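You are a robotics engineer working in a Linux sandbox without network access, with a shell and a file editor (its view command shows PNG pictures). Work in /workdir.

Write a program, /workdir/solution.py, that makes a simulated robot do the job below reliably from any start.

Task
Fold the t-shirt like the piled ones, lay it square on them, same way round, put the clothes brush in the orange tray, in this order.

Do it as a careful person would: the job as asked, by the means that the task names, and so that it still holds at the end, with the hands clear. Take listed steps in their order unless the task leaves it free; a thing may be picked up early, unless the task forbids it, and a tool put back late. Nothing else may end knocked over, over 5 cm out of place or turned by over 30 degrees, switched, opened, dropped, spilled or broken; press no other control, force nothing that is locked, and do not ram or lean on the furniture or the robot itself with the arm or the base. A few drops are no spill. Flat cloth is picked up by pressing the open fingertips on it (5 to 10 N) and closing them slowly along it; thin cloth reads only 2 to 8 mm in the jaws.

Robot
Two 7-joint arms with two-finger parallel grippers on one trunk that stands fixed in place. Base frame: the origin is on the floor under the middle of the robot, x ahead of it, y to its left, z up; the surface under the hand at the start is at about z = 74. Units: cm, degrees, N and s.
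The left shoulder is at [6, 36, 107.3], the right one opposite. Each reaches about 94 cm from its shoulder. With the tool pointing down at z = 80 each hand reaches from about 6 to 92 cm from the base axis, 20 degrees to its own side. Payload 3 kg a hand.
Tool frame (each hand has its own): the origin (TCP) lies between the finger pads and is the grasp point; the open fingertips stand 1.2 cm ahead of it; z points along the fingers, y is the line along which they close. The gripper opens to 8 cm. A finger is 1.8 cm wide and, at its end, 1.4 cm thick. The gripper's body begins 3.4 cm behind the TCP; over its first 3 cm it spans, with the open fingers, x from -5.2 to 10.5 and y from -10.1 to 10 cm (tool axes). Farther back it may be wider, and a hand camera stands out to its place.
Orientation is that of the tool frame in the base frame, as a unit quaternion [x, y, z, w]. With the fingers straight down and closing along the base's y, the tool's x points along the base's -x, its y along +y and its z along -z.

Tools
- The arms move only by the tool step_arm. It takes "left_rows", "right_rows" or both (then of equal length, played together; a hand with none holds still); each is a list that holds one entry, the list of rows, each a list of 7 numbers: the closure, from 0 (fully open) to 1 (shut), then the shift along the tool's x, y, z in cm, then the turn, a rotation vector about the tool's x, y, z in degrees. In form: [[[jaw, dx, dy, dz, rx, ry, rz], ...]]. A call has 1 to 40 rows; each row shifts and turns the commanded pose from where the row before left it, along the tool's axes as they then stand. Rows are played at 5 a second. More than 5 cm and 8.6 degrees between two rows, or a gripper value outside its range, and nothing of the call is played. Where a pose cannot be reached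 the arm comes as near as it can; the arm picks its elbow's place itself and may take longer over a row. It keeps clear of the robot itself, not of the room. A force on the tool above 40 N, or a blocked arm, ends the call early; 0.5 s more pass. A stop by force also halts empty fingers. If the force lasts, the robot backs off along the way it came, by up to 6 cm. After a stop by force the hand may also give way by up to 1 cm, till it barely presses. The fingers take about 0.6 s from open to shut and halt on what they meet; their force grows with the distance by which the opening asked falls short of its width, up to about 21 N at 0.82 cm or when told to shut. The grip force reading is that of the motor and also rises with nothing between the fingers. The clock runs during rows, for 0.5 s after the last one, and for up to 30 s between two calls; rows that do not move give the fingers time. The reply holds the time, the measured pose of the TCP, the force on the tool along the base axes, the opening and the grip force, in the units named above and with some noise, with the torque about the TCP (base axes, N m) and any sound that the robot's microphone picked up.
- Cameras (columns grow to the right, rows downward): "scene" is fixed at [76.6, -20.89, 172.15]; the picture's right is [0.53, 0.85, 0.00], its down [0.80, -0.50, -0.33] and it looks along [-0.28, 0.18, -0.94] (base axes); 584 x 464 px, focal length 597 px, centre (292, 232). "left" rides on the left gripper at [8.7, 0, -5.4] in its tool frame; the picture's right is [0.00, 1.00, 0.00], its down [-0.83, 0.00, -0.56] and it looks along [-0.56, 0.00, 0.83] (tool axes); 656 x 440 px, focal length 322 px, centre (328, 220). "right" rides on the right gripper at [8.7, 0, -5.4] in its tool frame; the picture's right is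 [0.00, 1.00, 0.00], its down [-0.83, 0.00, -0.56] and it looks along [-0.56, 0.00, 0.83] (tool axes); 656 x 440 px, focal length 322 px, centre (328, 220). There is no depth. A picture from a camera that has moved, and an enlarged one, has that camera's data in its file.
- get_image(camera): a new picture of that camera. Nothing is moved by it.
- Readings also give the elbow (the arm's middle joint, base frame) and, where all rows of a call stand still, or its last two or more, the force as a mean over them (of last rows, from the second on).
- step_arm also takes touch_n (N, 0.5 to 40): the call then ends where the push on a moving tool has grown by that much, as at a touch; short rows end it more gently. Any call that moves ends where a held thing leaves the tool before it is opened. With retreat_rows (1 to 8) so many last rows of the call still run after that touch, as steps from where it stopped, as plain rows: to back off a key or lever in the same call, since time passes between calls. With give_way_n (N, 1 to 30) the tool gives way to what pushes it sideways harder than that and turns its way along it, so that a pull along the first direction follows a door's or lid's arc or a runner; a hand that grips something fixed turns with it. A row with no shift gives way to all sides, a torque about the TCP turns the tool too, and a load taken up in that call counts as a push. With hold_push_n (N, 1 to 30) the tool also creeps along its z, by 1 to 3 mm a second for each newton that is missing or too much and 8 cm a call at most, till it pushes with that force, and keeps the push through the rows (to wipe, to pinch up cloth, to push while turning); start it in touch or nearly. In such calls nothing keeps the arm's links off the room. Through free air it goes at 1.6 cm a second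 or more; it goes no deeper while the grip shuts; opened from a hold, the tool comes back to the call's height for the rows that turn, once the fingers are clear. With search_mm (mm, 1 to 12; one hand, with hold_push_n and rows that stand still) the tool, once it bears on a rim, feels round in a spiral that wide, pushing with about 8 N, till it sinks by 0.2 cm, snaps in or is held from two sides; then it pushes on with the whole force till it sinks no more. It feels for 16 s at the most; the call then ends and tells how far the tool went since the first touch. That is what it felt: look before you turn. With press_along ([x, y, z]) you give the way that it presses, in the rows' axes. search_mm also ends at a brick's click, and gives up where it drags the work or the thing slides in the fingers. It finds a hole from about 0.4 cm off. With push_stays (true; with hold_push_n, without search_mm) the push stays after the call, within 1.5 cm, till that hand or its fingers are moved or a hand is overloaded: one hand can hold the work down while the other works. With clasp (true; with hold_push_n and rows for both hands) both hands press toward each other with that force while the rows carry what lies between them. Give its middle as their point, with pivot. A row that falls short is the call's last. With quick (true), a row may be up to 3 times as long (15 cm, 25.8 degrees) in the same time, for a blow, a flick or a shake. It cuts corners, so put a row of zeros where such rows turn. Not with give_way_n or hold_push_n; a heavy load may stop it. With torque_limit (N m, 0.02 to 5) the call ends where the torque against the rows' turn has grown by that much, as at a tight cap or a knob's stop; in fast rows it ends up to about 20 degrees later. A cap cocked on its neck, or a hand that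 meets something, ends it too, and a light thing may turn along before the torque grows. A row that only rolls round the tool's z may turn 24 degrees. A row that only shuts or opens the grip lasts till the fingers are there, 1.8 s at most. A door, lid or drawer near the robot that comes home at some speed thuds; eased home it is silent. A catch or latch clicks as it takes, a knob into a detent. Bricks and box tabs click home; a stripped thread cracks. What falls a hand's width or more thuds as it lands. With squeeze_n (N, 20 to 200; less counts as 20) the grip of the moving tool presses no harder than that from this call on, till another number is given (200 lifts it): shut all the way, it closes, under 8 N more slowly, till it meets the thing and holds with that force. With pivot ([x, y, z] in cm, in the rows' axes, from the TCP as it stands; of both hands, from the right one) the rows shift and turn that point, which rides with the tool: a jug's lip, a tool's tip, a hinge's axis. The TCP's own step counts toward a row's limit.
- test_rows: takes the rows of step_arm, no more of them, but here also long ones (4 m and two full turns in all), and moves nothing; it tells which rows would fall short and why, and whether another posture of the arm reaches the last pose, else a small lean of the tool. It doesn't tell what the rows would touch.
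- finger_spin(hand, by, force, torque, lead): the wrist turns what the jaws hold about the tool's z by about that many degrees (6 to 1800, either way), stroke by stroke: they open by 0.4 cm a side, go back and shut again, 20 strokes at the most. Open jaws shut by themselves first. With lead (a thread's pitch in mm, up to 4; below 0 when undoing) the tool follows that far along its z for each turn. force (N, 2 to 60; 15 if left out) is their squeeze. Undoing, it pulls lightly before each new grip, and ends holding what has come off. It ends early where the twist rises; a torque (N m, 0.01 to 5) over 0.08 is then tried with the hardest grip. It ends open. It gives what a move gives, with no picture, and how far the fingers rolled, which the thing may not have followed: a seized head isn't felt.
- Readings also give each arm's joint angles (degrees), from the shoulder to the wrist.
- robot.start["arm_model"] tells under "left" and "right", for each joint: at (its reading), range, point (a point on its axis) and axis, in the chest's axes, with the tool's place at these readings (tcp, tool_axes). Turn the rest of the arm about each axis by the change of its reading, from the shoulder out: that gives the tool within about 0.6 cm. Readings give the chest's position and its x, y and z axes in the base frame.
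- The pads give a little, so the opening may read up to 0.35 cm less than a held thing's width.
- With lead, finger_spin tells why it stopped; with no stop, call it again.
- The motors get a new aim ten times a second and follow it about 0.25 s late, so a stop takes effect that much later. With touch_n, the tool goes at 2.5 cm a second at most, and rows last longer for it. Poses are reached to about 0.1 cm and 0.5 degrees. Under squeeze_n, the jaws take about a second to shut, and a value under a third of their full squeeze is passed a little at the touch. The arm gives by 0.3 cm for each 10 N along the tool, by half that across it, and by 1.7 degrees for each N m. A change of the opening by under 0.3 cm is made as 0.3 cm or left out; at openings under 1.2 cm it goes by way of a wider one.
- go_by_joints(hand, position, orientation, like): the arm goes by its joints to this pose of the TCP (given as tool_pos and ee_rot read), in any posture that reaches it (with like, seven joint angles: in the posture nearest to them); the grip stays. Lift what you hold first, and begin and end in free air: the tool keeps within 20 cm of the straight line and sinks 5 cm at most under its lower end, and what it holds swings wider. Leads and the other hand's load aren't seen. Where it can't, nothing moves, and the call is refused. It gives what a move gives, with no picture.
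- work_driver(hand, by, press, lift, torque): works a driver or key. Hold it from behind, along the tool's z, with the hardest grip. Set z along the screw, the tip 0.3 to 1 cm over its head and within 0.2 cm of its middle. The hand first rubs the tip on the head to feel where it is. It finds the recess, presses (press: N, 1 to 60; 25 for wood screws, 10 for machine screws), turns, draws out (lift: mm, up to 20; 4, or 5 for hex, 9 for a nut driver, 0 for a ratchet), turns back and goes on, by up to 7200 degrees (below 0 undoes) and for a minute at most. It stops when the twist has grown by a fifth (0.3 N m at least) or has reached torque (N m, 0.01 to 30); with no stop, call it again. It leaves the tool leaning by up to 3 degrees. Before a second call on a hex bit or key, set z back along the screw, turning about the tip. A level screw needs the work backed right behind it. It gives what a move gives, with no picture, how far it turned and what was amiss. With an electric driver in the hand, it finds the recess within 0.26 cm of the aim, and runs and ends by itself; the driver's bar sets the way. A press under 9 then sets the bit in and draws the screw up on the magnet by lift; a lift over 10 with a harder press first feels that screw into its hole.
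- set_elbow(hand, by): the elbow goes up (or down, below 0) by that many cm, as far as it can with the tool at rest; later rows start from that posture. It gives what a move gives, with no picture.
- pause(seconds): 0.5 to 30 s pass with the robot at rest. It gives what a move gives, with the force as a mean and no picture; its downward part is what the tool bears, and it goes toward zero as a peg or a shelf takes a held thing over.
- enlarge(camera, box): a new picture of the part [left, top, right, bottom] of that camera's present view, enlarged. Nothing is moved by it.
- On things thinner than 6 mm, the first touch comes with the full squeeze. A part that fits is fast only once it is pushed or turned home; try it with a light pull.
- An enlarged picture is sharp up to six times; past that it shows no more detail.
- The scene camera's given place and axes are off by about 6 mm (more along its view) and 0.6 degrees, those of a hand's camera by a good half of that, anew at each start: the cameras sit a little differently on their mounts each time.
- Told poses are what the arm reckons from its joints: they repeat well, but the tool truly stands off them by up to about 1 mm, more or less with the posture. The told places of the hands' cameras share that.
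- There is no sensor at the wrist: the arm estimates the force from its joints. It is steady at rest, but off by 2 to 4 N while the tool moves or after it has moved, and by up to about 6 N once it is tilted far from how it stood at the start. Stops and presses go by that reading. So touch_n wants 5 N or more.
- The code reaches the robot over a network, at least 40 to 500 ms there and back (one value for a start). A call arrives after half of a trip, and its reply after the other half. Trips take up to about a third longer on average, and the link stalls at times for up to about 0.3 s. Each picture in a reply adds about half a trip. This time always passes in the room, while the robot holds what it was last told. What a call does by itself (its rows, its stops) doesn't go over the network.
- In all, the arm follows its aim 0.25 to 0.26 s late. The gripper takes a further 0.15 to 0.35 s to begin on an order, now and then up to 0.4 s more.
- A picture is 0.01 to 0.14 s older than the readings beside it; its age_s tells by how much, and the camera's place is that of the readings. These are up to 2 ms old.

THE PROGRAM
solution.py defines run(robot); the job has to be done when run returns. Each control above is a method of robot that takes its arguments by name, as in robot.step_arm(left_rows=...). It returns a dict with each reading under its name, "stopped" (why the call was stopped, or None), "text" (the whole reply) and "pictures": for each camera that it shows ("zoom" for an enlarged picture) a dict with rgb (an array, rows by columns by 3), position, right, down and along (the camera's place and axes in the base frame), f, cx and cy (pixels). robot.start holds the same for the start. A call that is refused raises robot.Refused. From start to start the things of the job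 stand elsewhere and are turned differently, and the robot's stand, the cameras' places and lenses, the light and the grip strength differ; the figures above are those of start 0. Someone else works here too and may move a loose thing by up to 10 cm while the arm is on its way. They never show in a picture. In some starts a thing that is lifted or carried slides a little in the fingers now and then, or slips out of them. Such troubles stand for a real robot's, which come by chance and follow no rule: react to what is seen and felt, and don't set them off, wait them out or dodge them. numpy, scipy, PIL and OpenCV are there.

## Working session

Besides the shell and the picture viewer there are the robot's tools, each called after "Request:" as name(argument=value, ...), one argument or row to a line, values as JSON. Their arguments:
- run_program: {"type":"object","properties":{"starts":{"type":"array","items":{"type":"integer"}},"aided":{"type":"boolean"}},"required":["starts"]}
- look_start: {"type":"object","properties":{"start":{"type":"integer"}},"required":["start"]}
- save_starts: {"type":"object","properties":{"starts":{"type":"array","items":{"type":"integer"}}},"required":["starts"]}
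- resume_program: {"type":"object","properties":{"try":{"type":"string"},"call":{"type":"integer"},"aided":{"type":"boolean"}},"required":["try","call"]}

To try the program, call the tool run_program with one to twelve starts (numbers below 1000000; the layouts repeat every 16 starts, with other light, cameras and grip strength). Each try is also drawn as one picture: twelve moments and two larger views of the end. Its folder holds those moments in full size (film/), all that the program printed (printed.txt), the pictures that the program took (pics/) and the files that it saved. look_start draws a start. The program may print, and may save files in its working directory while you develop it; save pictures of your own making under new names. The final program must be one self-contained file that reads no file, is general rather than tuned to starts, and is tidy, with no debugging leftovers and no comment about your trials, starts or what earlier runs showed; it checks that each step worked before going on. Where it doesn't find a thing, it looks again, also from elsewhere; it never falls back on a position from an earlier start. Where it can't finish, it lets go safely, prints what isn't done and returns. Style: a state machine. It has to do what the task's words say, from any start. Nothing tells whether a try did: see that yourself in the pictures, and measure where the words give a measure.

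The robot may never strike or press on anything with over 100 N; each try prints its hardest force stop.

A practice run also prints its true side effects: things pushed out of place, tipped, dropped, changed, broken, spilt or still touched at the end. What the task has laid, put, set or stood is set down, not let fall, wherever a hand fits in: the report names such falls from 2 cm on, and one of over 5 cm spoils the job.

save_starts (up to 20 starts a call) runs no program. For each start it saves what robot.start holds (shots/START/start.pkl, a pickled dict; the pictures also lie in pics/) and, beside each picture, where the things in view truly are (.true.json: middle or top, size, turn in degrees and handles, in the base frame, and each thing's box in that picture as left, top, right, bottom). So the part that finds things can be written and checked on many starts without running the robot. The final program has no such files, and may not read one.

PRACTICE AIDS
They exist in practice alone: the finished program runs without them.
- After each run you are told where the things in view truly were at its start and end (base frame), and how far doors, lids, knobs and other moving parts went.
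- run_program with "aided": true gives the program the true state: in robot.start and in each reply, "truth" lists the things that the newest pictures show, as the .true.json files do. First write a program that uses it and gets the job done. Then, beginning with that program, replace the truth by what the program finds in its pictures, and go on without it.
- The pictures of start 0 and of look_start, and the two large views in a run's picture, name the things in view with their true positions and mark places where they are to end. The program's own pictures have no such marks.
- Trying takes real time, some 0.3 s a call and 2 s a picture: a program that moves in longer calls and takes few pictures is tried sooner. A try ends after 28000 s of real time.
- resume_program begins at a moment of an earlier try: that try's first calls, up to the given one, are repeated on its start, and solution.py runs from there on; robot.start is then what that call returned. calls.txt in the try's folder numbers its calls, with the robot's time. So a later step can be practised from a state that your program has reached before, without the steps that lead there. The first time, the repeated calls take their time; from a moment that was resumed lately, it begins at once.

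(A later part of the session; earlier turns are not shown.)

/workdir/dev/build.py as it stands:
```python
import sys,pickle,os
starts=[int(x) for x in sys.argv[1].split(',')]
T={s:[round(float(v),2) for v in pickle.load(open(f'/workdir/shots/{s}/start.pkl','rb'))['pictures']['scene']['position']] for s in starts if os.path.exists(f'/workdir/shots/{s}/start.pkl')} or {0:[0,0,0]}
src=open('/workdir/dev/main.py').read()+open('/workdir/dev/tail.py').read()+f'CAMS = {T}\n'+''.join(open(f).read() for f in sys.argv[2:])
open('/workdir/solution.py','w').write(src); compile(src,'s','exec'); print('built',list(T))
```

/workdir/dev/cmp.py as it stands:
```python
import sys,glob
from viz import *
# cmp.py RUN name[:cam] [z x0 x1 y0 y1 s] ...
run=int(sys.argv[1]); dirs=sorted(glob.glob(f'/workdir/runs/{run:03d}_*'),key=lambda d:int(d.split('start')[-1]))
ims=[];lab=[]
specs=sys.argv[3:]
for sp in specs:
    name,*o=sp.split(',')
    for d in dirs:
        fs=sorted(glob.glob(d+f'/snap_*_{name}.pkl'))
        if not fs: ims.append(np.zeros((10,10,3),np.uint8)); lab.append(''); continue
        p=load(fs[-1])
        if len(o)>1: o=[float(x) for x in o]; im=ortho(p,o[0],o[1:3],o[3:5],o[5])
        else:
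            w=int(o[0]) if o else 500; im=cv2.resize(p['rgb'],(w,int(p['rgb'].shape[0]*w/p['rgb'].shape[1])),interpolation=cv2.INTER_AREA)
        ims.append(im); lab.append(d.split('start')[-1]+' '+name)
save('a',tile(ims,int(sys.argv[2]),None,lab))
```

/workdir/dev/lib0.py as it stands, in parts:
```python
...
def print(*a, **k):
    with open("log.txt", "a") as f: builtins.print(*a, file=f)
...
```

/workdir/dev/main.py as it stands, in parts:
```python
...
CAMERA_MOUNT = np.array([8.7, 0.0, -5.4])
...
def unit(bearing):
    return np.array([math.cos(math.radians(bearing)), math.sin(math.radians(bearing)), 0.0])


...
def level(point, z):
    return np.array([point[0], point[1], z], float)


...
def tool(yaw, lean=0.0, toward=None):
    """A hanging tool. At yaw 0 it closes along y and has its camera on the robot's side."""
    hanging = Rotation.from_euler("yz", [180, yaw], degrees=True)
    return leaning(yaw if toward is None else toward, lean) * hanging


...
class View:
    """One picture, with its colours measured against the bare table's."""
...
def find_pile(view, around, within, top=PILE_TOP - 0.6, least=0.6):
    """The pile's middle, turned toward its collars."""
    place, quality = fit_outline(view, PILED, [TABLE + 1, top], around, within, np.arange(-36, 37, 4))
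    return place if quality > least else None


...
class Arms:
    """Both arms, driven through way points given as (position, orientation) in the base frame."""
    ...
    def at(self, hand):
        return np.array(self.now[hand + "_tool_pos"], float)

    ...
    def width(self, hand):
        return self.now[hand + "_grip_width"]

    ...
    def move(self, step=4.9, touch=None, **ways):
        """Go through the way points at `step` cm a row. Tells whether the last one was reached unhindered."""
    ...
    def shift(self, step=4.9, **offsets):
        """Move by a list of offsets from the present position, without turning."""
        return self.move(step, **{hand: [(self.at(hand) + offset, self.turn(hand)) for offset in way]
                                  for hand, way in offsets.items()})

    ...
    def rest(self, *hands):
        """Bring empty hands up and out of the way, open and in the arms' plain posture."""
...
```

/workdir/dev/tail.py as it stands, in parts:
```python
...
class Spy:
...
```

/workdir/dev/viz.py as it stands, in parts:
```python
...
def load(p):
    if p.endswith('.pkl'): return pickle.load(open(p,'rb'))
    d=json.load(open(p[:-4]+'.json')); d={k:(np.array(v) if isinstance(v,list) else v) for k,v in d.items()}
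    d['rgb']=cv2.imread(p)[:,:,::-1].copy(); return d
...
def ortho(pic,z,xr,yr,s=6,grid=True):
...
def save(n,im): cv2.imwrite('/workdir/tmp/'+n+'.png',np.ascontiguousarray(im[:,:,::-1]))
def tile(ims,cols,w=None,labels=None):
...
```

View /workdir/tmp/a.png

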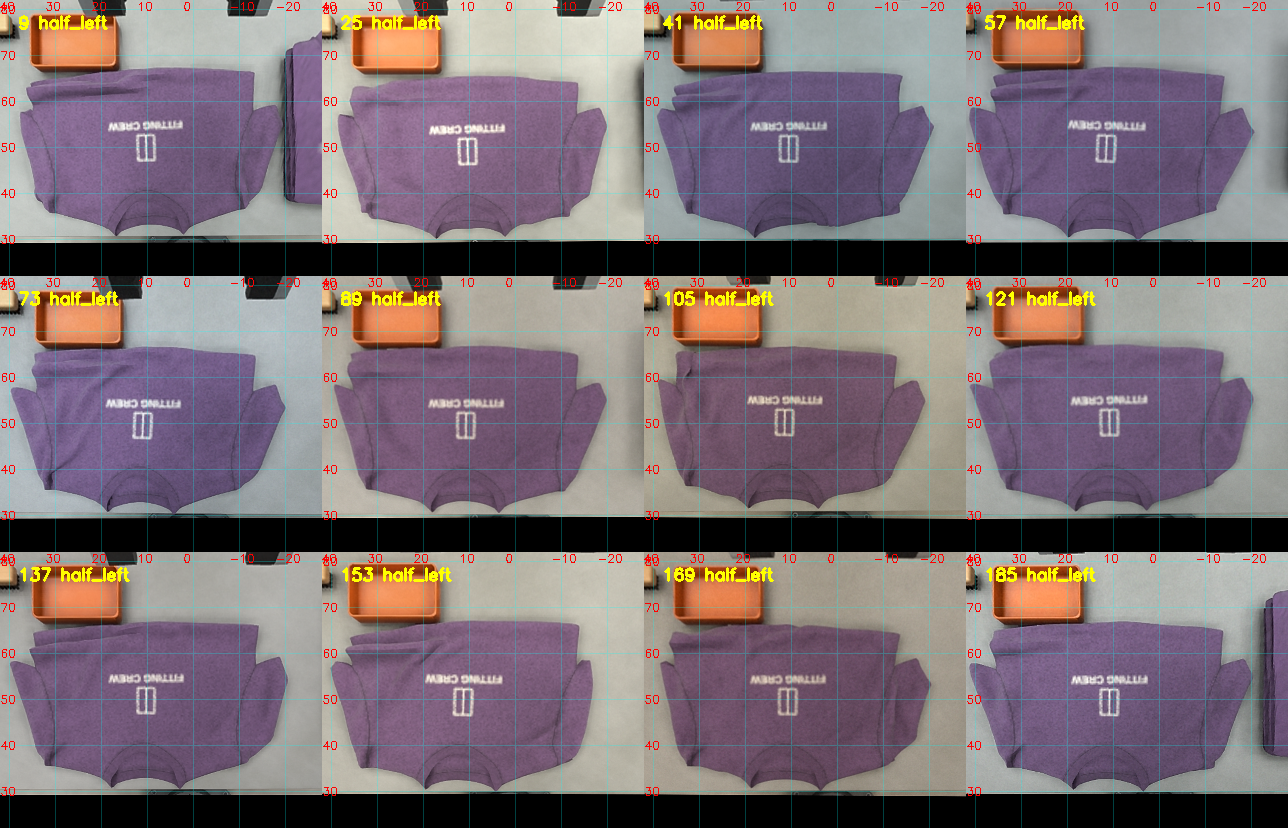

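```bash
cd /workdir/dev; python3 - <<'E'
from viz import *
for d in sorted(glob.glob('/workdir/runs/035_*')):
    p=load(sorted(glob.glob(d+'/snap_*half_left.pkl'))[0])
    print(d[-8:],[ {k:v for k,v in t.items() if k in('own_corners','neck','top_z')} for t in p['truth'] if t['name']=='purple t-shirt'])
E
grep -n "shoulders\|pinch" ../runs/035_start9/printed.txt | cut -c1-250|head; sed -n 1,16p ../runs/035_start9/printed.txt | cut -c1-220
```

```text
start105 [{'top_z': 77.5, 'own_corners': [[37.5, -12.3, 74.3], [38.2, 31.8, 74.2], [49.8, 30.6, 74.1], [47.8, -12.8, 74.1]], 'neck': [32.8, 11.3, 74.2]}]
start121 [{'top_z': 77.2, 'own_corners': [[36.0, -9.8, 74.2], [37.8, 32.7, 74.2], [49.6, 31.6, 74.7], [47.5, -12.7, 74.1]], 'neck': [33.0, 10.4, 74.3]}]
start137 [{'top_z': 77.3, 'own_corners': [[37.5, -12.7, 74.2], [38.0, 31.7, 74.2], [49.6, 31.5, 74.6], [47.6, -12.9, 74.1]], 'neck': [32.6, 10.8, 74.2]}]
start153 [{'top_z': 77.9, 'own_corners': [[37.0, -12.4, 74.1], [38.8, 31.7, 74.2], [49.6, 31.6, 75.0], [47.0, -12.9, 74.3]], 'neck': [32.6, 11.7, 74.2]}]
start169 [{'top_z': 77.7, 'own_corners': [[36.7, -12.5, 74.2], [38.4, 31.3, 74.2], [50.0, 34.9, 74.1], [47.1, -13.9, 74.1]], 'neck': [32.6, 11.1, 74.2]}]
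start185 [{'top_z': 77.3, 'own_corners': [[35.8, -12.1, 74.2], [39.6, 32.1, 74.1], [49.5, 32.2, 75.2], [49.5, -10.7, 74.6]], 'neck': [33.1, 10.9, 74.2]}]
_start25 [{'top_z': 77.2, 'own_corners': [[35.9, -12.0, 74.2], [36.3, 31.0, 74.2], [47.9, 30.1, 74.9], [47.7, -11.6, 74.3]], 'neck': [32.7, 9.7, 74.8]}]
_start41 [{'top_z': 77.4, 'own_corners': [[36.0, -13.7, 74.2], [39.3, 30.5, 74.1], [50.2, 33.0, 74.5], [49.2, -12.4, 74.1]], 'neck': [33.2, 10.3, 74.3]}]
_start57 [{'top_z': 77.1, 'own_corners': [[36.5, -12.5, 74.2], [38.5, 32.6, 74.2], [48.5, 31.1, 74.5], [50.1, -12.0, 74.1]], 'neck': [32.3, 11.7, 74.2]}]
_start73 [{'top_z': 77.4, 'own_corners': [[35.8, -9.5, 74.6], [39.3, 32.2, 74.2], [49.7, 30.8, 74.5], [49.0, -11.5, 74.1]], 'neck': [32.6, 11.9, 74.2]}]
_start89 [{'top_z': 77.5, 'own_corners': [[35.9, -11.0, 74.2], [38.2, 32.4, 74.2], [49.3, 32.0, 75.6], [50.3, -11.2, 74.1]], 'neck': [33.0, 10.8, 74.2]}]
5_start9 [{'top_z': 77.5, 'own_corners': [[37.2, -12.6, 74.2], [39.7, 33.3, 74.1], [48.7, 31.9, 74.5], [48.5, -11.0, 74.1]], 'neck': [32.7, 9.7, 74.2]}]
2:shoulders [0.37, 0.37]
variant 0 28.5 0 0.5 28
shoulders [0.37, 0.37]
pile [ 55.2 -33.7   0. ] -1.0
line A 34.7 66.9
grips [0.42, 0.68] [63.85 -4.2  75.64] [38.89 -3.37 75.65]
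hang [0.4, 0.4]
```

```bash
cd /workdir/dev; python3 cmp.py 42 4 grip_shoulders_left,74.2,20,75,-30,25,5.5 | head; ls ../runs/042_start5 | head -40
```

```text
calls.txt
film
film.png
log.txt
pics
printed.txt
snap_01_survey_right.pkl
snap_02_survey_right.pkl
snap_03_survey_left.pkl
snap_04_clear_brush_left.pkl
snap_05_clear_brush_left.pkl
snap_06_clear_brush_left.pkl
snap_07_clear_brush_left.pkl
snap_08_grip_shoulders_right.pkl
snap_09_grip_shoulders_left.pkl
snap_10_grip_shoulders_right.pkl
snap_11_check_half_fold_left.pkl
snap_12_fetch_pile_right.pkl
snap_13_fetch_pile_right.pkl
snap_14_fetch_pile_right.pkl
snap_15_fetch_pile_right.pkl
snap_16_grip_side_left.pkl
snap_17_laid_right.pkl
snap_18_end_right.pkl
snap_19_endside_left.pkl
snap_20_check_fold_right.pkl
snap_21_return_pile_right.pkl
snap_22_return_pile_right.pkl
snap_23_stow_brush_left.pkl
snap_24_stow_brush_left.pkl
snap_25_stow_brush_left.pkl
snap_26_stow_brush_left.pkl
snap_27_check_brush_left.pkl
solution.py
```

```bash
cd /workdir/dev; python3 - <<'E'
from viz import *
ims=[]
for r,s,n in ((42,0,'check_half_fold_left'),(42,9,'check_half_fold_left'),(42,7,'check_half_fold_left'),(35,9,'half_left')):
    p=load(sorted(glob.glob(f'/workdir/runs/{r:03d}_start{s}/snap_*_{n}.pkl'))[0])
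    t=[t for t in p['truth'] if t['name']=='purple t-shirt'][0]
    xr=(26,72); yr=(-22,42); S=10
    im=ortho(p,75,xr,yr,S,grid=False)
    im=np.clip(im.astype(float)*1.5,0,255).astype(np.uint8)
    for c in t['own_corners']+[t['neck']]: cv2.circle(im,(int((yr[1]-c[1])*S),int((xr[1]-c[0])*S)),4,(255,255,0),1)
    ims.append(im)
save('a',tile(ims,2))
E
```

```text
(no output)
```

View /workdir/tmp/a.png

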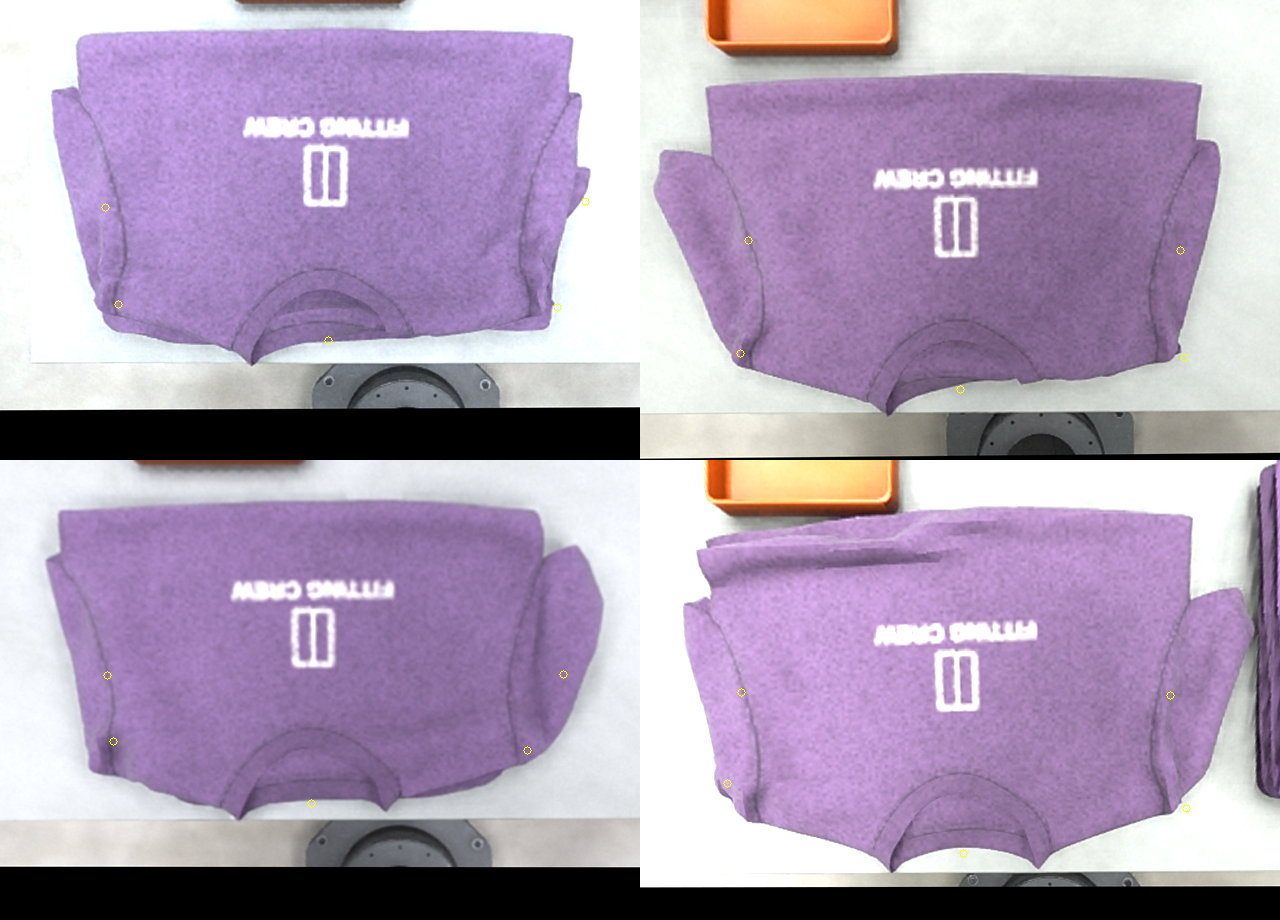

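```bash
cd /workdir; for s in 0 1 5 12; do echo start $s; sed -n '/== grip_side/,/== pat_flat/p' runs/042_start$s/log.txt | grep -v "half Half" | cut -c1-190 | head -9; done; for s in 1 5; do sed -n '/== return_pile/,/== stow_brush/p' runs/042_start$s/log.txt | sed 's/l:.* r:/r:/' | cut -c1-150|head -24; done
```

```text
start 0
(349) == grip_side after call 47
(350) 48 step 95.6 l:[56.0,2.6,118.0] F=-0.8 w=7.99 j=[17,21,18,73,4,103,34] r:[58.4,-35.8,123.9] F=3.2 w=7.99 j=[-24,9,27,80,-3,111,3]
(360) 50 step 104.0 l:[66.4,-3.2,76.1] F=-2.2 w=5.98 j=[14,60,24,77,-22,51,-202] r:[42.9,-4.1,76.3] F=2.3 w=7.99 j=[24,28,12,139,-30,10,118]
(379) 51 step 106.2 l:[66.4,-3.3,75.6] F=5.4 w=0.41 j=[14,61,24,76,-22,51,-203] r:[43.9,-3.5,76.0] F=4.3 w=0.82 j=[24,29,12,137,-30,10,118]
(379) == lay_on_pile after call 51
(428) 52 step 111.2 l:[56.7,14.8,132.7] F=-2.9 w=0.37 j=[-3,2,25,79,3,98,-133] r:[57.1,-8.8,132.8] F=-0.5 w=0.78 j=[23,8,4,70,3,100,-5]
(439) 53 paus 112.3 l:[56.7,14.7,132.6] F=-1.9 w=0.37 j=[-3,2,25,79,3,98,-133] r:[57.1,-8.8,132.8] F=-0.6 w=0.78 j=[23,8,4,70,3,100,-5]
(541) 54 step 118.1 l:[43.6,-46.4,106.1] F=0.5 w=0.37 j=[47,58,32,61,7,11,-24] r:[67.4,-47.6,106.5] F=1.3 w=0.78 j=[-4,15,-4,99,-10,69,-125]
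(580) 55 step 121.7 l:[43.7,-21.9,83.6] F=0.7 w=0.37 j=[16,49,41,115,6,-4,-37] r:[68.1,-23.2,83.4] F=1.9 w=0.78 j=[24,45,-4,89,-34,72,-81]
start 1
(384) == grip_side after call 85
(385) 86 step 171.4 l:[49.4,3.5,118.0] F=0.2 w=8.01 j=[15,8,19,91,8,98,34] r:[58.4,-35.0,123.9] F=-1.8 w=7.99 j=[-28,10,33,80,-4,111,4]
(399) 88 step 180.9 l:[59.4,-0.9,76.3] F=-1.1 w=6.01 j=[11,48,25,100,-22,40,-197] r:[35.1,-2.4,76.3] F=0.6 w=7.99 j=[-80,-34,141,141,70,19,51]
(423) 89 step 183.7 l:[59.3,-1.0,75.6] F=6.9 w=0.62 j=[11,49,24,99,-23,39,-196] r:[36.0,-1.7,75.7] F=2.8 w=0.88 j=[-80,-36,141,139,71,20,51]
(423) == lay_on_pile after call 89
(510) 90 step 188.7 l:[56.9,15.3,132.6] F=-0.6 w=0.51 j=[-4,2,26,79,3,98,-134] r:[57.1,-9.6,132.8] F=-1.9 w=0.62 j=[-19,10,52,72,-4,99,-1]
(524) 91 paus 190.0 l:[57.0,15.3,132.5] F=-1.9 w=0.51 j=[-4,2,26,79,3,98,-133] r:[57.1,-9.6,132.8] F=-2.5 w=0.62 j=[-19,10,52,72,-4,100,-1]
(580) 92 step 196.1 l:[40.8,-47.0,106.3] F=-0.4 w=0.46 j=[51,55,27,60,2,19,-12] r:[65.0,-48.0,106.5] F=0.5 w=0.59 j=[-52,16,48,104,-24,71,-117]
(620) 93 step 199.7 l:[40.5,-22.4,83.5] F=0.0 w=0.46 j=[19,48,40,118,0,-8,-29] r:[65.5,-23.7,83.3] F=1.6 w=0.62 j=[-8,48,37,95,-60,83,-67]
start 5
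(381) == grip_side after call 61
(382) 62 step 132.8 l:[49.4,3.5,118.0] F=-0.6 w=7.99 j=[15,8,19,91,8,98,34] r:[58.3,-35.0,124.0] F=0.0 w=7.99 j=[-21,9,25,80,-3,111,2]
(397) 64 step 143.2 l:[60.9,-1.3,76.2] F=0.9 w=5.98 j=[12,51,24,95,-22,42,-198] r:[35.3,-2.8,76.3] F=0.7 w=7.99 j=[44,24,2,148,-19,4,118]
(417) 65 step 146.0 l:[60.9,-1.3,75.7] F=8.4 w=0.47 j=[12,51,24,95,-22,42,-198] r:[36.1,-2.1,75.7] F=3.7 w=0.5 j=[43,25,2,146,-19,4,117]
(417) == lay_on_pile after call 65
(461) 66 step 151.1 l:[57.0,16.2,132.8] F=-0.1 w=0.43 j=[-4,2,24,79,3,98,-134] r:[56.9,-10.1,133.0] F=0.3 w=0.47 j=[42,6,-18,73,5,100,-7]
(477) 67 paus 152.3 l:[57.0,16.2,132.9] F=-0.1 w=0.43 j=[-4,2,24,79,3,98,-134] r:[56.9,-10.1,133.0] F=0.1 w=0.47 j=[42,6,-18,72,5,100,-7]
(561) 68 step 158.5 l:[40.1,-47.1,106.3] F=0.6 w=0.47 j=[51,55,27,61,3,19,-13] r:[66.5,-47.9,106.2] F=0.3 w=0.47 j=[16,15,-27,102,-4,67,-130]
(597) 69 step 162.2 l:[40.6,-22.5,83.2] F=0.6 w=0.43 j=[18,49,41,118,1,-8,-31] r:[67.3,-24.0,83.3] F=0.1 w=0.47 j=[39,46,-22,93,-21,66,-88]
start 12
(376) == grip_side after call 61
(377) 62 step 136.6 l:[49.4,1.8,118.0] F=-0.4 w=8.0 j=[16,10,20,89,8,98,36] r:[58.5,-36.7,123.9] F=0.2 w=7.96 j=[-34,11,38,80,-5,111,4]
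(387) 64 step 145.5 l:[60.2,-3.5,76.1] F=0.2 w=6.01 j=[13,52,25,93,-22,43,-198] r:[35.1,-4.0,76.3] F=1.0 w=7.96 j=[-75,-36,136,142,76,22,48]
(409) 65 step 148.3 l:[60.2,-3.6,75.7] F=5.7 w=0.55 j=[14,53,25,93,-23,43,-198] r:[36.1,-3.4,75.8] F=4.9 w=0.35 j=[-76,-38,136,140,77,23,48]
(409) == lay_on_pile after call 65
(459) 66 step 153.4 l:[56.9,16.0,132.6] F=-0.8 w=0.55 j=[-4,1,25,80,4,98,-134] r:[57.1,-9.9,132.9] F=-0.1 w=0.35 j=[-22,11,56,72,-6,100,0]
(486) 67 paus 154.7 l:[56.9,16.0,132.5] F=-0.7 w=0.51 j=[-4,1,25,80,4,98,-134] r:[57.1,-9.9,132.9] F=-0.4 w=0.35 j=[-22,11,56,72,-6,100,0]
(582) 68 step 163.0 l:[41.4,-49.1,106.4] F=-1.7 w=0.51 j=[48,69,34,50,137,48,-170] r:[66.5,-49.9,106.6] F=2.8 w=0.35 j=[-56,22,54,99,-30,73,-116]
(631) 69 step 167.9 l:[40.9,-24.3,83.6] F=0.0 w=0.51 j=[53,39,11,104,86,11,-92] r:[67.0,-25.7,83.2] F=2.2 w=0.35 j=[-11,50,39,92,-62,84,-69]
(839) == return_pile after call 117
(840) 118 step 253.7 r:[58.3,-35.2,123.9] F=-0.9 w=8.01 j=[-4,8,5,80,-1,111,1]
(845) 120 step 257.9 r:[54.6,-16.9,82.9] F=0.5 w=8.01 j=[13,28,16,119,-42,60,-30]
(848) 121 step 261.4 r:[54.8,-16.7,75.7] F=0.7 w=8.01 j=[15,38,14,115,-46,55,-26]
(908) 122 step 268.9 r:[48.4,-56.2,75.6] F=0.9 w=8.01 j=[-12,28,-13,136,-97,20,-30]
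(917) 123 step 270.6 r:[47.6,-52.3,89.6] F=-0.8 w=8.01 j=[-9,0,-10,150,-68,29,-60]
(917) == return_pile after call 123
(919) 124 step 271.6 r:[47.6,-52.3,98.1] F=-1.0 w=8.01 j=[-7,-13,-9,151,-53,38,-76]
(922) 125 step 275.9 r:[48.9,-72.2,124.4] F=-2.0 w=8.01 j=[-23,14,-21,73,4,109,-3]
(926) 127 go_b 279.4 r:[46.1,-40.0,106.0] F=0.9 w=8.01 j=[-4,-24,-2,146,-1,59,-5]
(926) == stow_brush after call 127
(754) == return_pile after call 93
(755) 94 step 210.9 r:[58.9,-35.2,123.9] F=1.3 w=7.96 j=[-2,10,4,79,-1,111,1]
(762) 96 step 215.2 r:[59.4,-18.2,83.1] F=-1.4 w=7.96 j=[12,32,15,111,-42,62,-35]
(765) 97 step 218.8 r:[59.5,-18.4,75.7] F=0.3 w=7.96 j=[13,42,13,108,-47,56,-30]
(833) 98 step 226.3 r:[50.2,-54.7,75.8] F=1.5 w=7.96 j=[-9,29,-10,134,-72,28,-36]
(843) 99 step 227.8 r:[50.5,-50.8,89.7] F=-2.0 w=7.96 j=[-8,5,-4,142,-52,41,-54]
(843) == return_pile after call 99
(844) 100 step 229.0 r:[50.5,-50.7,97.9] F=-1.2 w=7.96 j=[-7,-6,-3,142,-44,50,-65]
(848) 101 step 233.1 r:[48.1,-72.3,124.1] F=0.3 w=7.96 j=[-26,16,-20,70,4,114,-3]
(853) 103 go_b 236.8 r:[46.0,-40.0,106.0] F=0.4 w=7.96 j=[-5,-25,0,146,0,59,-6]
(853) == stow_brush after call 103
```

```bash
cd /workdir; for s in 0 1 5 12; do echo start $s; sed -n '/== fetch_pile/,/== grip_side/p' runs/042_start$s/log.txt | sed 's/l:.* r:/r:/' | cut -c1-130 | head -40; done
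```

```text
start 0
(326) == fetch_pile after call 38
(328) 39 step 72.8 r:[50.0,-72.8,125.0] F=0.7 w=7.99 j=[-24,11,-19,77,3,102,-2]
(332) 41 step 78.0 r:[50.5,-103.4,83.0] F=1.0 w=7.99 j=[-55,63,-2,56,-3,54,-152]
(336) 42 step 81.5 r:[50.6,-103.3,75.9] F=4.4 w=7.99 j=[-55,73,-1,49,-3,51,-152]
(343) 43 step 88.8 r:[54.0,-51.4,75.5] F=2.4 w=7.99 j=[-35,32,15,130,16,25,-125]
(345) 44 step 90.2 r:[53.9,-55.5,89.5] F=1.5 w=7.99 j=[-40,13,15,130,15,44,-125]
(345) == fetch_pile after call 44
(346) 45 step 91.2 r:[53.9,-55.5,98.0] F=1.4 w=7.99 j=[-40,4,14,127,15,56,-123]
(348) 46 step 94.2 r:[58.4,-35.8,123.9] F=2.8 w=7.99 j=[-24,9,27,80,-3,111,3]
(349) == grip_side after call 47
start 1
(331) == fetch_pile after call 62
(333) 63 step 114.7 r:[50.0,-72.8,125.1] F=-1.5 w=7.99 j=[-25,11,-18,77,3,102,-2]
(338) 65 step 120.3 r:[44.2,-90.9,83.0] F=0.9 w=7.99 j=[-52,46,-5,83,10,65,-164]
(341) 66 step 123.9 r:[44.4,-90.9,75.7] F=0.4 w=7.99 j=[-52,54,-6,80,12,60,-165]
(347) 67 step 129.6 r:[50.0,-50.4,75.8] F=-0.3 w=7.99 j=[-27,27,7,138,28,23,-135]
(349) 68 step 131.1 r:[49.8,-54.3,89.6] F=1.1 w=7.99 j=[-28,7,2,137,20,43,-129]
(349) == fetch_pile after call 68
(351) 69 step 132.2 r:[49.8,-54.4,98.0] F=-1.4 w=7.99 j=[-28,-2,2,134,16,55,-125]
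(353) 70 step 135.2 r:[58.3,-35.0,123.9] F=-0.5 w=7.99 j=[-17,9,20,81,-2,111,2]
(357) 72 step 139.6 r:[39.8,-17.6,83.1] F=-0.7 w=7.99 j=[-4,8,33,152,-33,33,-32]
(360) 73 step 143.2 r:[39.8,-17.9,75.7] F=0.2 w=7.99 j=[3,23,23,147,-54,28,-15]
(364) 74 step 147.3 r:[50.3,-35.2,75.7] F=1.0 w=7.99 j=[-13,26,12,140,-55,25,-38]
(365) 75 step 148.8 r:[50.4,-31.1,89.6] F=0.1 w=7.99 j=[-16,3,26,145,-25,39,-58]
(365) == fetch_pile after call 75
(366) 76 step 149.9 r:[50.4,-31.1,98.0] F=-1.8 w=7.99 j=[-15,-9,25,142,-14,50,-69]
(368) 77 step 153.2 r:[60.0,-51.4,124.2] F=-0.7 w=7.99 j=[-26,16,12,70,-3,112,2]
(372) 79 step 158.1 r:[53.4,-68.2,83.0] F=-0.1 w=7.99 j=[-49,30,13,115,8,45,-132]
(375) 80 step 161.8 r:[53.3,-68.1,75.7] F=1.0 w=7.99 j=[-49,39,12,113,7,38,-133]
(378) 81 step 164.3 r:[54.1,-50.5,75.7] F=-0.1 w=7.99 j=[-39,32,18,131,10,24,-120]
(379) 82 step 165.8 r:[53.9,-54.5,89.6] F=-1.9 w=7.99 j=[-45,13,21,130,13,44,-122]
(379) == fetch_pile after call 82
(380) 83 step 166.8 r:[53.9,-54.5,98.0] F=0.3 w=7.99 j=[-45,4,20,127,15,56,-122]
(382) 84 step 169.8 r:[58.5,-35.0,123.9] F=-0.9 w=7.99 j=[-28,10,33,80,-4,111,4]
(384) == grip_side after call 85
start 5
(316) == fetch_pile after call 38
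(319) 39 step 74.2 r:[50.1,-72.6,125.2] F=-0.1 w=7.99 j=[-24,11,-19,77,3,102,-2]
(324) 41 step 79.5 r:[41.9,-87.3,83.0] F=0.6 w=7.99 j=[-48,38,-10,98,18,57,-154]
(328) 42 step 83.2 r:[42.1,-87.2,75.8] F=1.2 w=7.99 j=[-50,47,-8,96,19,52,-156]
(334) 43 step 89.6 r:[51.4,-50.5,75.5] F=1.3 w=7.99 j=[-24,28,5,135,30,24,-135]
(336) 44 step 91.3 r:[51.3,-54.5,89.5] F=0.4 w=7.99 j=[-25,9,-1,135,20,43,-129]
(336) == fetch_pile after call 44
(337) 45 step 93.2 r:[51.4,-54.4,98.0] F=0.4 w=7.99 j=[-25,0,-1,132,16,55,-124]
(339) 46 step 96.1 r:[58.3,-35.0,123.9] F=1.4 w=7.99 j=[-12,9,15,80,-2,111,2]
(343) 48 step 100.5 r:[43.9,-17.7,83.0] F=0.0 w=7.99 j=[3,12,24,146,-33,35,-34]
(351) 49 step 104.1 r:[43.9,-17.8,75.7] F=1.0 w=7.99 j=[6,25,18,142,-48,29,-22]
(360) 50 step 108.2 r:[51.5,-35.3,75.8] F=-0.4 w=7.99 j=[-8,26,8,138,-50,25,-42]
(361) 51 step 109.7 r:[51.5,-31.3,89.7] F=0.1 w=7.99 j=[-11,4,20,142,-26,40,-58]
(361) == fetch_pile after call 51
(363) 52 step 110.8 r:[51.5,-31.3,98.0] F=-1.2 w=7.99 j=[-10,-6,20,140,-16,51,-67]
(366) 53 step 114.1 r:[59.0,-51.5,124.2] F=1.1 w=7.99 j=[-22,13,7,74,-1,111,1]
(370) 55 step 119.0 r:[55.5,-68.3,83.1] F=0.4 w=7.99 j=[-44,32,8,111,11,46,-132]
(372) 56 step 122.8 r:[55.4,-68.3,75.6] F=2.8 w=7.99 j=[-44,41,8,109,11,40,-134]
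(375) 57 step 125.4 r:[55.3,-50.4,75.7] F=-0.5 w=7.99 j=[-34,32,15,129,14,26,-122]
(377) 58 step 127.0 r:[55.2,-54.5,89.7] F=0.4 w=7.99 j=[-37,14,13,128,15,45,-123]
(377) == fetch_pile after call 58
(377) 59 step 128.1 r:[55.2,-54.6,98.0] F=-0.9 w=7.99 j=[-37,6,13,125,15,56,-121]
(379) 60 step 131.2 r:[58.3,-35.0,124.0] F=0.5 w=7.99 j=[-21,9,25,80,-3,111,2]
(381) == grip_side after call 61
start 12
(309) == fetch_pile after call 38
(310) 39 step 75.5 r:[49.8,-72.7,125.0] F=0.0 w=7.96 j=[-24,11,-19,77,3,102,-2]
(316) 41 step 81.4 r:[44.7,-104.1,83.1] F=1.2 w=7.96 j=[-58,63,-4,54,5,64,-153]
(319) 42 step 85.1 r:[44.4,-104.2,75.7] F=1.5 w=7.96 j=[-59,72,-4,49,4,60,-153]
(328) 43 step 92.4 r:[52.3,-51.9,75.6] F=0.6 w=7.96 j=[-34,30,12,133,19,24,-129]
(330) 44 step 93.9 r:[52.1,-56.1,89.5] F=-0.7 w=7.96 j=[-38,12,11,132,16,44,-127]
(330) == fetch_pile after call 44
(331) 45 step 95.0 r:[52.2,-56.1,98.0] F=0.4 w=7.96 j=[-38,2,10,129,16,56,-125]
(333) 46 step 98.2 r:[58.3,-36.8,124.0] F=1.0 w=7.96 j=[-23,9,25,80,-3,111,3]
(337) 48 step 102.5 r:[44.4,-19.8,83.0] F=1.0 w=7.96 j=[-10,12,34,147,-38,35,-34]
(344) 49 step 106.2 r:[44.5,-19.8,75.7] F=1.2 w=7.96 j=[-4,26,24,142,-55,31,-21]
(353) 50 step 110.2 r:[51.9,-37.0,75.7] F=0.6 w=7.96 j=[-18,27,15,137,-55,27,-40]
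(354) 51 step 111.7 r:[52.0,-32.8,89.7] F=0.4 w=7.96 j=[-22,5,28,142,-27,39,-59]
(354) == fetch_pile after call 51
(355) 52 step 112.8 r:[52.0,-32.8,98.0] F=0.2 w=7.96 j=[-21,-7,29,140,-15,49,-70]
(358) 53 step 116.1 r:[59.1,-53.0,124.3] F=1.1 w=7.96 j=[-34,15,21,72,-4,111,4]
(362) 55 step 120.7 r:[55.5,-70.0,83.0] F=1.4 w=7.96 j=[-54,34,18,109,3,48,-128]
(365) 56 step 124.3 r:[55.6,-70.1,75.6] F=0.7 w=7.96 j=[-53,43,16,106,0,41,-128]
(369) 57 step 128.4 r:[55.5,-52.1,75.8] F=-0.3 w=7.96 j=[-45,34,22,128,4,26,-116]
(371) 58 step 129.9 r:[55.3,-56.0,89.7] F=-0.9 w=7.96 j=[-52,16,27,127,9,45,-120]
(371) == fetch_pile after call 58
(371) 59 step 131.0 r:[55.3,-56.0,98.0] F=-0.8 w=7.96 j=[-53,8,28,124,13,56,-121]
(374) 60 step 134.9 r:[58.5,-36.7,123.9] F=0.2 w=7.96 j=[-34,11,38,80,-5,111,4]
(376) == grip_side after call 61
```

```bash
cd /workdir/dev; python3 - <<'E'
from viz import *
import json
out={}
for f in glob.glob('/workdir/runs/*/snap_*.pkl'):
    r=int(f.split('runs/')[1][:3]); s=int(f.split('_start')[1].split('/')[0])
    if s%16 in out or r>30 and r<41: continue
    try: p=load(f)
    except Exception: continue
    b=[t for t in (p.get('truth') or []) if t['name'].startswith('folded')]
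    if len(b)==3 and b[0]['centre'][1]<-60: out[s%16]=(r,s,b[0]['centre'],b[0]['yaw'])
for k in sorted(out):
    r,s,c,y=out[k]; t=(y+90+90)%180-90
    d=(-35-c[1])/np.cos(np.radians(t))
    print(k,r,s,c,t,'-> x',round(c[0]-d*np.sin(np.radians(t)),1))
E
python3 - <<'E'
import pickle
d=pickle.load(open('/workdir/shots/0/start.pkl','rb'))
for j in d['arm_model']['right']['joints'] if 'joints' in d['arm_model']['right'] else [d['arm_model']['right']]: print(j)
E
```

```text
0 41 0 [56.3, -85.7, 78.9] 8.0 -> x 49.2
1 42 1 [48.8, -72.3, 78.9] 12.0 -> x 40.9
5 42 5 [45.6, -70.1, 78.9] -4.0 -> x 48.1
7 42 7 [64.8, -75.8, 78.9] -5.0 -> x 68.4
9 20 9 [58.4, -73.0, 74.7] 10.0 -> x 51.7
11 41 11 [51.5, -77.7, 78.9] -3.0 -> x 53.7
12 42 12 [47.3, -87.0, 78.9] 0.0 -> x 47.3
13 41 13 [42.8, -68.1, 78.9] -15.0 -> x 51.7
{'at': [-8.92, -6.56, 0.71, 138.89, 0.1, 47.67, -8.26], 'range': [[-164.0, 164.0], [-99.0, 99.0], [-164.0, 164.0], [6.0, 174.0], [-164.0, 164.0], [-33.0, 179.0], [-209.0, 119.0]], 'point': [[6.0, -36.0, 0.0], [6.0, -36.0, 0.0], [2.43, -35.44, 31.39], [10.55, -36.61, 32.34], [44.14, -41.49, 12.58], [44.14, -41.49, 12.58], [52.85, -42.75, 1.88]], 'axis': [[0.0, 0.0, 1.0], [0.155, 0.9879, 0.0], [-0.1128, 0.0177, 0.9935], [0.1428, 0.9897, -0.0014], [0.7316, -0.1065, -0.6734], [0.1441, 0.9896, -0.0001], [0.0, -0.0001, -1.0]], 'slides': [False, False, False, False, False, False, False], 'tcp': [52.85, -42.76, -8.12], 'tool_axes': [[-1.0, 0.0005, 0.0], [0.0005, 1.0, -0.0001], [0.0, -0.0001, -1.0]]}
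```

```bash
cd /workdir/dev; cat viz.py; python3 - <<'E'
from viz import *
import main as M
for s in (0,1,5,12):
    for f in sorted(glob.glob(f'/workdir/runs/042_start{s}/snap_*_pile_right.pkl')):
        p=load(f); v=M.View(p); c=p['position']+p['along']*0
        # guess from camera position
        g=np.array([55,p['position'][1]-2,0])
        r=M.find_pile(v,g,22,**(dict(top=M.PILE_TOP+1.2,least=.4) if 'return' in f else {}))
        b=[(t['centre'],t['yaw']+90) for t in (p.get('truth') or []) if t['name'].startswith('folded')]
        print(s,f.split('snap_')[1][:12],None if r is None else (r.at[:2].round(1),round(r.turn,1)),b[:1])
E
```

```text
import pickle, glob, sys, json, numpy as np, cv2
def load(p):
    if p.endswith('.pkl'): return pickle.load(open(p,'rb'))
    d=json.load(open(p[:-4]+'.json')); d={k:(np.array(v) if isinstance(v,list) else v) for k,v in d.items()}
    d['rgb']=cv2.imread(p)[:,:,::-1].copy(); return d
def proj(pic,P):
    d=np.asarray(P,float)-pic['position']
    z=d@pic['along']; z=np.where(z>1e-3,z,1e-3)
    return np.stack([pic['cx']+pic['f']*(d@pic['right'])/z, pic['cy']+pic['f']*(d@pic['down'])/z],-1)
def ortho(pic,z,xr,yr,s=6,grid=True):
    # picture up = +x, picture left = +y
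    xs=np.arange(xr[1],xr[0],-1/s); ys=np.arange(yr[1],yr[0],-1/s)
    X,Y=np.meshgrid(xs,ys,indexing='ij')
    uv=(proj(pic,np.stack([X,Y,np.full_like(X,z)],-1))-0.5).astype(np.float32)
    im=cv2.remap(pic['rgb'],uv[...,0],uv[...,1],cv2.INTER_CUBIC)
    if grid:
        o=im.copy()
        for x in range(int(np.ceil(xr[0]/10))*10,int(xr[1])+1,10):
            r=int(round((xr[1]-x)*s)); cv2.line(o,(0,r),(im.shape[1],r),(0,255,255),1)
        for y in range(int(np.ceil(yr[0]/10))*10,int(yr[1])+1,10):
            c=int(round((yr[1]-y)*s)); cv2.line(o,(c,0),(c,im.shape[0]),(0,255,255),1)
        im=cv2.addWeighted(im,.75,o,.25,0)
        for x in range(int(np.ceil(xr[0]/10))*10,int(xr[1])+1,10): cv2.putText(im,str(x),(0,int((xr[1]-x)*s)+4),0,.38,(255,0,0),1)
        for y in range(int(np.ceil(yr[0]/10))*10,int(yr[1])+1,10): cv2.putText(im,str(y),(int((yr[1]-y)*s)-10,10),0,.38,(255,0,0),1)
    return im
def save(n,im): cv2.imwrite('/workdir/tmp/'+n+'.png',np.ascontiguousarray(im[:,:,::-1]))
def tile(ims,cols,w=None,labels=None):
    if w: ims=[cv2.resize(i,(w,int(i.shape[0]*w/i.shape[1])),interpolation=cv2.INTER_AREA) for i in ims]
    H=max(i.shape[0] for i in ims); W=max(i.shape[1] for i in ims)
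    rows=(len(ims)+cols-1)//cols
    out=np.zeros((rows*H,cols*W,3),np.uint8)
    for k,i in enumerate(ims):
        r,c=divmod(k,cols); out[r*H:r*H+i.shape[0],c*W:c*W+i.shape[1]]=i
        if labels: cv2.putText(out,str(labels[k]),(c*W+18,r*H+28),0,.55,(255,255,0),2)
    return out
0 12_fetch_pil (array([ 56.3, -85.4]), np.float64(8.3)) []
0 13_fetch_pil (array([ 57.5, -34.8]), np.float64(-1.0)) []
0 19_return_pi (array([ 57.3, -35.3]), np.float64(-2.2)) []
0 20_return_pi (array([ 58. , -84.2]), np.float64(7.3)) []
0 21_return_pi (array([ 58.2, -83.7]), np.float64(10.2)) []
0 22_return_pi (array([ 58.1, -84.5]), np.float64(7.3)) []
0 23_return_pi (array([ 57.9, -84.5]), np.float64(7.1)) []
0 24_return_pi (array([ 58.1, -84.6]), np.float64(6.9)) []
1 17_fetch_pil (array([ 49. , -72.3]), np.float64(12.0)) []
1 18_fetch_pil (array([ 47.9, -34.9]), np.float64(1.1)) []
1 19_fetch_pil (array([ 54.3, -50.7]), np.float64(-1.9)) []
1 20_fetch_pil (array([ 54.9, -35.2]), np.float64(-0.5)) []
1 26_return_pi (array([ 54.8, -34.2]), np.float64(-0.9)) []
1 27_return_pi (array([ 58.2, -68.7]), np.float64(20.0)) []
5 12_fetch_pil (array([ 45.6, -70.2]), np.float64(-3.9)) []
5 13_fetch_pil (array([ 49.8, -35.1]), np.float64(1.1)) []
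5 14_fetch_pil (array([ 55.2, -51. ]), np.float64(-2.3)) []
5 15_fetch_pil (array([ 55.5, -35.3]), np.float64(-0.9)) []
5 21_return_pi (array([ 54.9, -35.8]), np.float64(-0.5)) []
5 22_return_pi (array([ 50.7, -70.8]), np.float64(-2.4)) []
12 12_fetch_pil (array([ 47.1, -87. ]), np.float64(0.7)) []
12 13_fetch_pil (array([ 49.7, -36.9]), np.float64(1.2)) []
12 14_fetch_pil (array([ 55.2, -52.7]), np.float64(-2.6)) []
12 15_fetch_pil (array([ 55.8, -37.1]), np.float64(-0.6)) []
12 21_return_pi (array([ 54.8, -36.9]), np.float64(0.4)) []
12 22_return_pi (array([ 50. , -86.4]), np.float64(3.1)) []
```

```bash
cd /workdir; for d in runs/035_start*; do echo $d $(grep -h "variant\|line A\|^grips\|^hang\|^pile" $d/printed.txt | tr '\n' ' '); done; grep -n "def straddle" -A12 dev/lib0.py;  grep -n "def tilted" -A5 dev/lib0.py; cd dev; python3 - <<'E'
from viz import *
for d in sorted(glob.glob('/workdir/runs/035_*')):
    p=load(sorted(glob.glob(d+'/snap_*end_right.pkl'))[0])
    print(d[-8:],[ t['own_corners'][:2] for t in p['truth'] if t['name']=='purple t-shirt'])
E
```

```text
runs/035_start105 variant 2 26.5 8 0.5 27 pile [ 56.5 -51.9 0. ] 3.0 line A 35.2 65.4 grips [0.41, 0.71] [62.36 -4.18 75.77] [39.47 -3.31 75.66] hang [0.39, 0.67]
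runs/035_start121 variant 4 27.5 8 0.5 27 pile [ 56.7 -46.5 0. ] 0.0 line A 34.2 66.4 grips [0.76, 0.59] [63.33 -4.07 75.62] [38.64 -3.4 75.68] hang [0.42, 0.51]
runs/035_start137 variant 0 28.5 4 1.0 27.5 pile [ 57.3 -46.1 0. ] -1.0 line A 34.1 66.4 grips [0.61, 0.61] [63.37 -4.26 75.6 ] [38.51 -3.4 75.62] hang [0.64, 0.54]
runs/035_start153 variant 2 28.5 4 1.0 27.5 pile [ 57.1 -46.9 0. ] -1.0 line A 34.1 66.8 grips [0.48, 2.45] [63.78 -4.15 75.65] [38.34 -3.42 75.55] hang [0.44, 0.42]
runs/035_start169 variant 2 26.5 4 1.0 27.5 pile [ 57.5 -48.9 0. ] -1.0 line A 33.8 65.1 grips [0.74, 0.52] [61.86 -4.15 75.4 ] [38.19 -3.3 75.59] hang [0.65, 0.42]
runs/035_start185 variant 4 27.5 4 1.0 27.5 pile [ 55.6 -35.8 0. ] -1.0 line A 33.8 65.8 grips [0.47, 0.65] [62.55 -4.16 75.4 ] [38.41 -3.33 75.54] hang [0.45, 0.63]
runs/035_start25 variant 2 28.5 0 0.5 28 pile [ 54.7 -40.6 0. ] 3.0 line A 33.6 64.7 grips [1.18, 0.42] [61.68 -4.11 75.65] [37.84 -3.26 75.62] hang [0.46, 0.42]
runs/035_start41 variant 2 26.5 0 0.5 28 pile [ 57. -47.9 0. ] 0.0 line A 33.8 66.1 grips [0.68, 0.64] [62.85 -4.11 75.56] [38.26 -3.29 75.59] hang [0.62, 0.48]
runs/035_start57 variant 4 27.5 0 0.5 28 pile [ 57.3 -41.6 0. ] -5.0 line A 33.9 66.4 grips [0.41, 0.64] [63.35 -4.06 75.56] [38.38 -3.3 75.61] hang [0.39, 0.48]
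runs/035_start73 variant 0 28.5 8 0.5 27 pile [ 56.8 -48.1 0. ] 0.0 line A 34.2 65.4 grips [0.53, 1.4] [62.25 -4.04 75.64] [38.48 -3.32 75.65] hang [0.42, 0.62]
runs/035_start89 variant 2 28.5 8 0.5 27 pile [ 55.9 -42.6 0. ] 0.0 line A 34.1 65.8 grips [0.51, 0.68] [62.63 -4.05 75.61] [38.74 -3.41 75.63] hang [0.37, 0.65]
runs/035_start9 variant 0 28.5 0 0.5 28 pile [ 55.2 -33.7 0. ] -1.0 line A 34.7 66.9 grips [0.42, 0.68] [63.85 -4.2 75.64] [38.89 -3.37 75.65] hang [0.4, 0.4]
222:def straddle(g, goals, push=7, rows=6):
223-    """goals: hand -> inward shift (base vector) made while closing."""
224-    r = {}
225-    for h, v in goals.items():
226-        d = g.rot(h).inv().apply(np.asarray(v, float)) / rows; d[2] = 0
227-        r[h + "_rows"] = [[[g.jaw[h], 0, 0, 0, 0, 0, 0]] + [[g.jaw[h] + (1 - g.jaw[h]) * (i + 1) / rows, *map(float, d), 0, 0, 0] for i in range(rows)] + [[1, 0, 0, 0, 0, 0, 0]]]
228-    g.last = g.robot.step_arm(**r, hold_push_n=push)
229-    for h in goals: g.jaw[h] = 1.0
230-    g.log("straddle")
231-def play3(self, tracks, tag="", **kw):
232-    n = max(len(t) for t in tracks.values())
233-    tracks = {h: list(t) + [t[-1]] * (n - len(t)) for h, t in tracks.items()}
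234-    i, stuck = 0, 0
157:def tilted(yaw, toward, by):
158-    """Tool with the given yaw whose fingertips lean by `by` degrees toward the bearing `toward`."""
159-    return Rot.from_rotvec(unit(toward - 90) * math.radians(by)) * ori(yaw)
160-def wrist_span(h, p, q):
161-    z = q.apply([0, 0, 1]); w = np.asarray(p, float) - 20.7 * z - SHOULDER[h]
162-    along = w @ z
start105 [[[59.0, -51.5, 81.2], [62.1, -53.4, 80.0]]]
start121 [[[69.5, -32.8, 80.1], [61.9, -45.9, 80.8]]]
start137 [[[67.4, -49.9, 80.0], [65.7, -52.4, 80.0]]]
start153 [[[42.1, -51.7, 81.3], [50.3, -42.1, 80.0]]]
start169 [[[66.7, -51.3, 80.0], [58.5, -49.3, 80.0]]]
start185 [[[68.3, -24.4, 80.5], [63.3, -37.6, 80.0]]]
_start25 [[[65.5, -30.7, 80.0], [61.3, -41.9, 80.0]]]
_start41 [[[63.9, -53.5, 81.2], [63.3, -53.3, 80.0]]]
_start57 [[[67.0, -32.8, 80.1], [63.3, -43.5, 79.9]]]
_start73 [[[58.2, -50.3, 80.9], [57.8, -49.4, 79.9]]]
_start89 [[[66.0, -29.0, 80.2], [64.1, -46.1, 80.0]]]
5_start9 [[[65.6, -27.1, 80.0], [59.8, -31.7, 80.0]]]
```

```bash
cd /workdir; cat > dev/x.py <<'E'
def side_cam(arms, P, bearing, dist=16, z=80.5):
    # left camera placed at `dist` from P along `bearing`, looking at P
    yaw = bearing + 180
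    cam = level(P + dist * unit(bearing), z + 4)
    tilt = math.degrees(math.atan2(dist, cam[2] - 75)) - 23
    turn = tool(yaw, tilt)
    return cam - turn.apply(CAMERA_MOUNT), turn
def hem(arms, hand="left"):
    r = arms.robot.get_image(camera=hand)
    t = [t for t in r.get("truth") or [] if t["name"] == "purple t-shirt"]
    return t[0]["own_corners"][:2] if t else None
E
cat > dev/v.py <<'E'
def run(robot):
    arms = Arms(Spy(robot)); arms.closure = {"left": 0.25, "right": 0.0}
    P, q = arms.at("right"), arms.turn("right")
    print(P, q.as_euler("xyz", degrees=True), q.apply([0, 0, 1]))
    arms.rest("left")
    arms.move(left=[side_cam(arms, P, 110, 26, 88)])
    print(hem(arms))
    r = robot.step_arm(right_rows=[[[0, 0, 0, 0, 0, 0, 0]] * 3], hold_push_n=7); arms.now = r
    print("pressed", r["right_tool_pos"], r["right_force"], r["right_moment"]); hem(arms); hem(arms, "right")
    d = q.inv().apply(unit(35)) / 6
    for k in range(3):
        r = robot.step_arm(right_rows=[[[(2 * k + i) / 6, d[0], d[1], 0, 0, 0, 0] for i in (1, 2)]], hold_push_n=7); arms.now = r
        print("closing", r["right_tool_pos"], r["right_force"], r["right_grip_width"]); hem(arms); hem(arms, "right")
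    arms.closure["right"] = 1.0
    arms.shift(3, right=[[3, 0, 7]]); print(arms.width("right"), hem(arms)); hem(arms, "right")
    arms.shift(3, right=[[5, 0, 10]]); print(arms.width("right"), hem(arms)); hem(arms, "right")
E
python3 dev/build.py 5 dev/x.py dev/v.py
```

```text
built [5]
```

Request:
resume_program(
  try="042_start5",
  call=64,
  aided=true,
)

```text
start 5: the program ran to its end; ended at 167 s after 22 calls; force stops 0; side effects: crew pile was pushed out of place; crew tee is still touched; picture: runs/043_start5/film.png
truly, at the start (base frame, cm): purple t-shirt middle [51.8, -19.4, 75.1], its own corners (two of the hem, then the upper outer ends) [[50.1, -5.6, 77.4], [81.7, -15.1, 74.2], [42.6, 11.1, 74.1], [52.4, -52.8, 74.1]], the middle of its top edge [30.2, -25.2, 74.2], 53% lying open; clothes brush middle [55.6, 33.0, 75.8], turned 79.0 degrees; crew tray top [67.0, 25.0, 74.4], turned -90.0 degrees; orange tray middle [67.0, 25.0, 75.7], turned -90.0 degrees
truly, at the end (base frame, cm): purple t-shirt middle [48.2, 8.9, 78.4], its own corners (two of the hem, then the upper outer ends) [[42.0, -1.7, 89.7], [33.5, 24.7, 74.1], [45.0, 29.3, 74.6], [49.5, -8.0, 81.4]], the middle of its top edge [36.9, 4.0, 83.1], 34% lying open; clothes brush middle [71.1, 43.0, 75.8], turned 90.0 degrees; crew tray top [67.0, 25.0, 74.4], turned -90.0 degrees; folded purple t-shirt middle [55.3, -35.1, 78.9], turned -91.0 degrees; folded purple t-shirt middle [55.4, -34.6, 76.9], turned -90.0 degrees; folded purple t-shirt middle [54.8, -35.0, 75.0], turned -92.0 degrees; orange tray middle [67.0, 25.0, 75.7], turned -90.0 degrees
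[35.28 -2.74 76.3 ] [ 1.75181927e+02 -1.30411436e-01  1.26208565e+02] [ 0.06643112  0.05144642 -0.99646383]
[[32.6, -11.3, 74.2], [35.8, 31.7, 74.1]]
pressed [35.32, -2.7, 75.8] [0.3, -0.9, 4.0] [0.03, 0.42, 0.05]
closing [35.64, -2.47, 75.72] [0.1, -2.0, 3.2] 5.33
closing [35.91, -2.28, 75.62] [1.2, -1.2, 3.5] 2.66
closing [36.19, -2.06, 75.6] [0.6, -0.7, 5.9] 0.86
0.76 [[36.7, -3.9, 78.4], [35.4, 31.3, 74.1]]
0.76 [[42.0, -1.7, 89.7], [33.5, 24.7, 74.1]]
```

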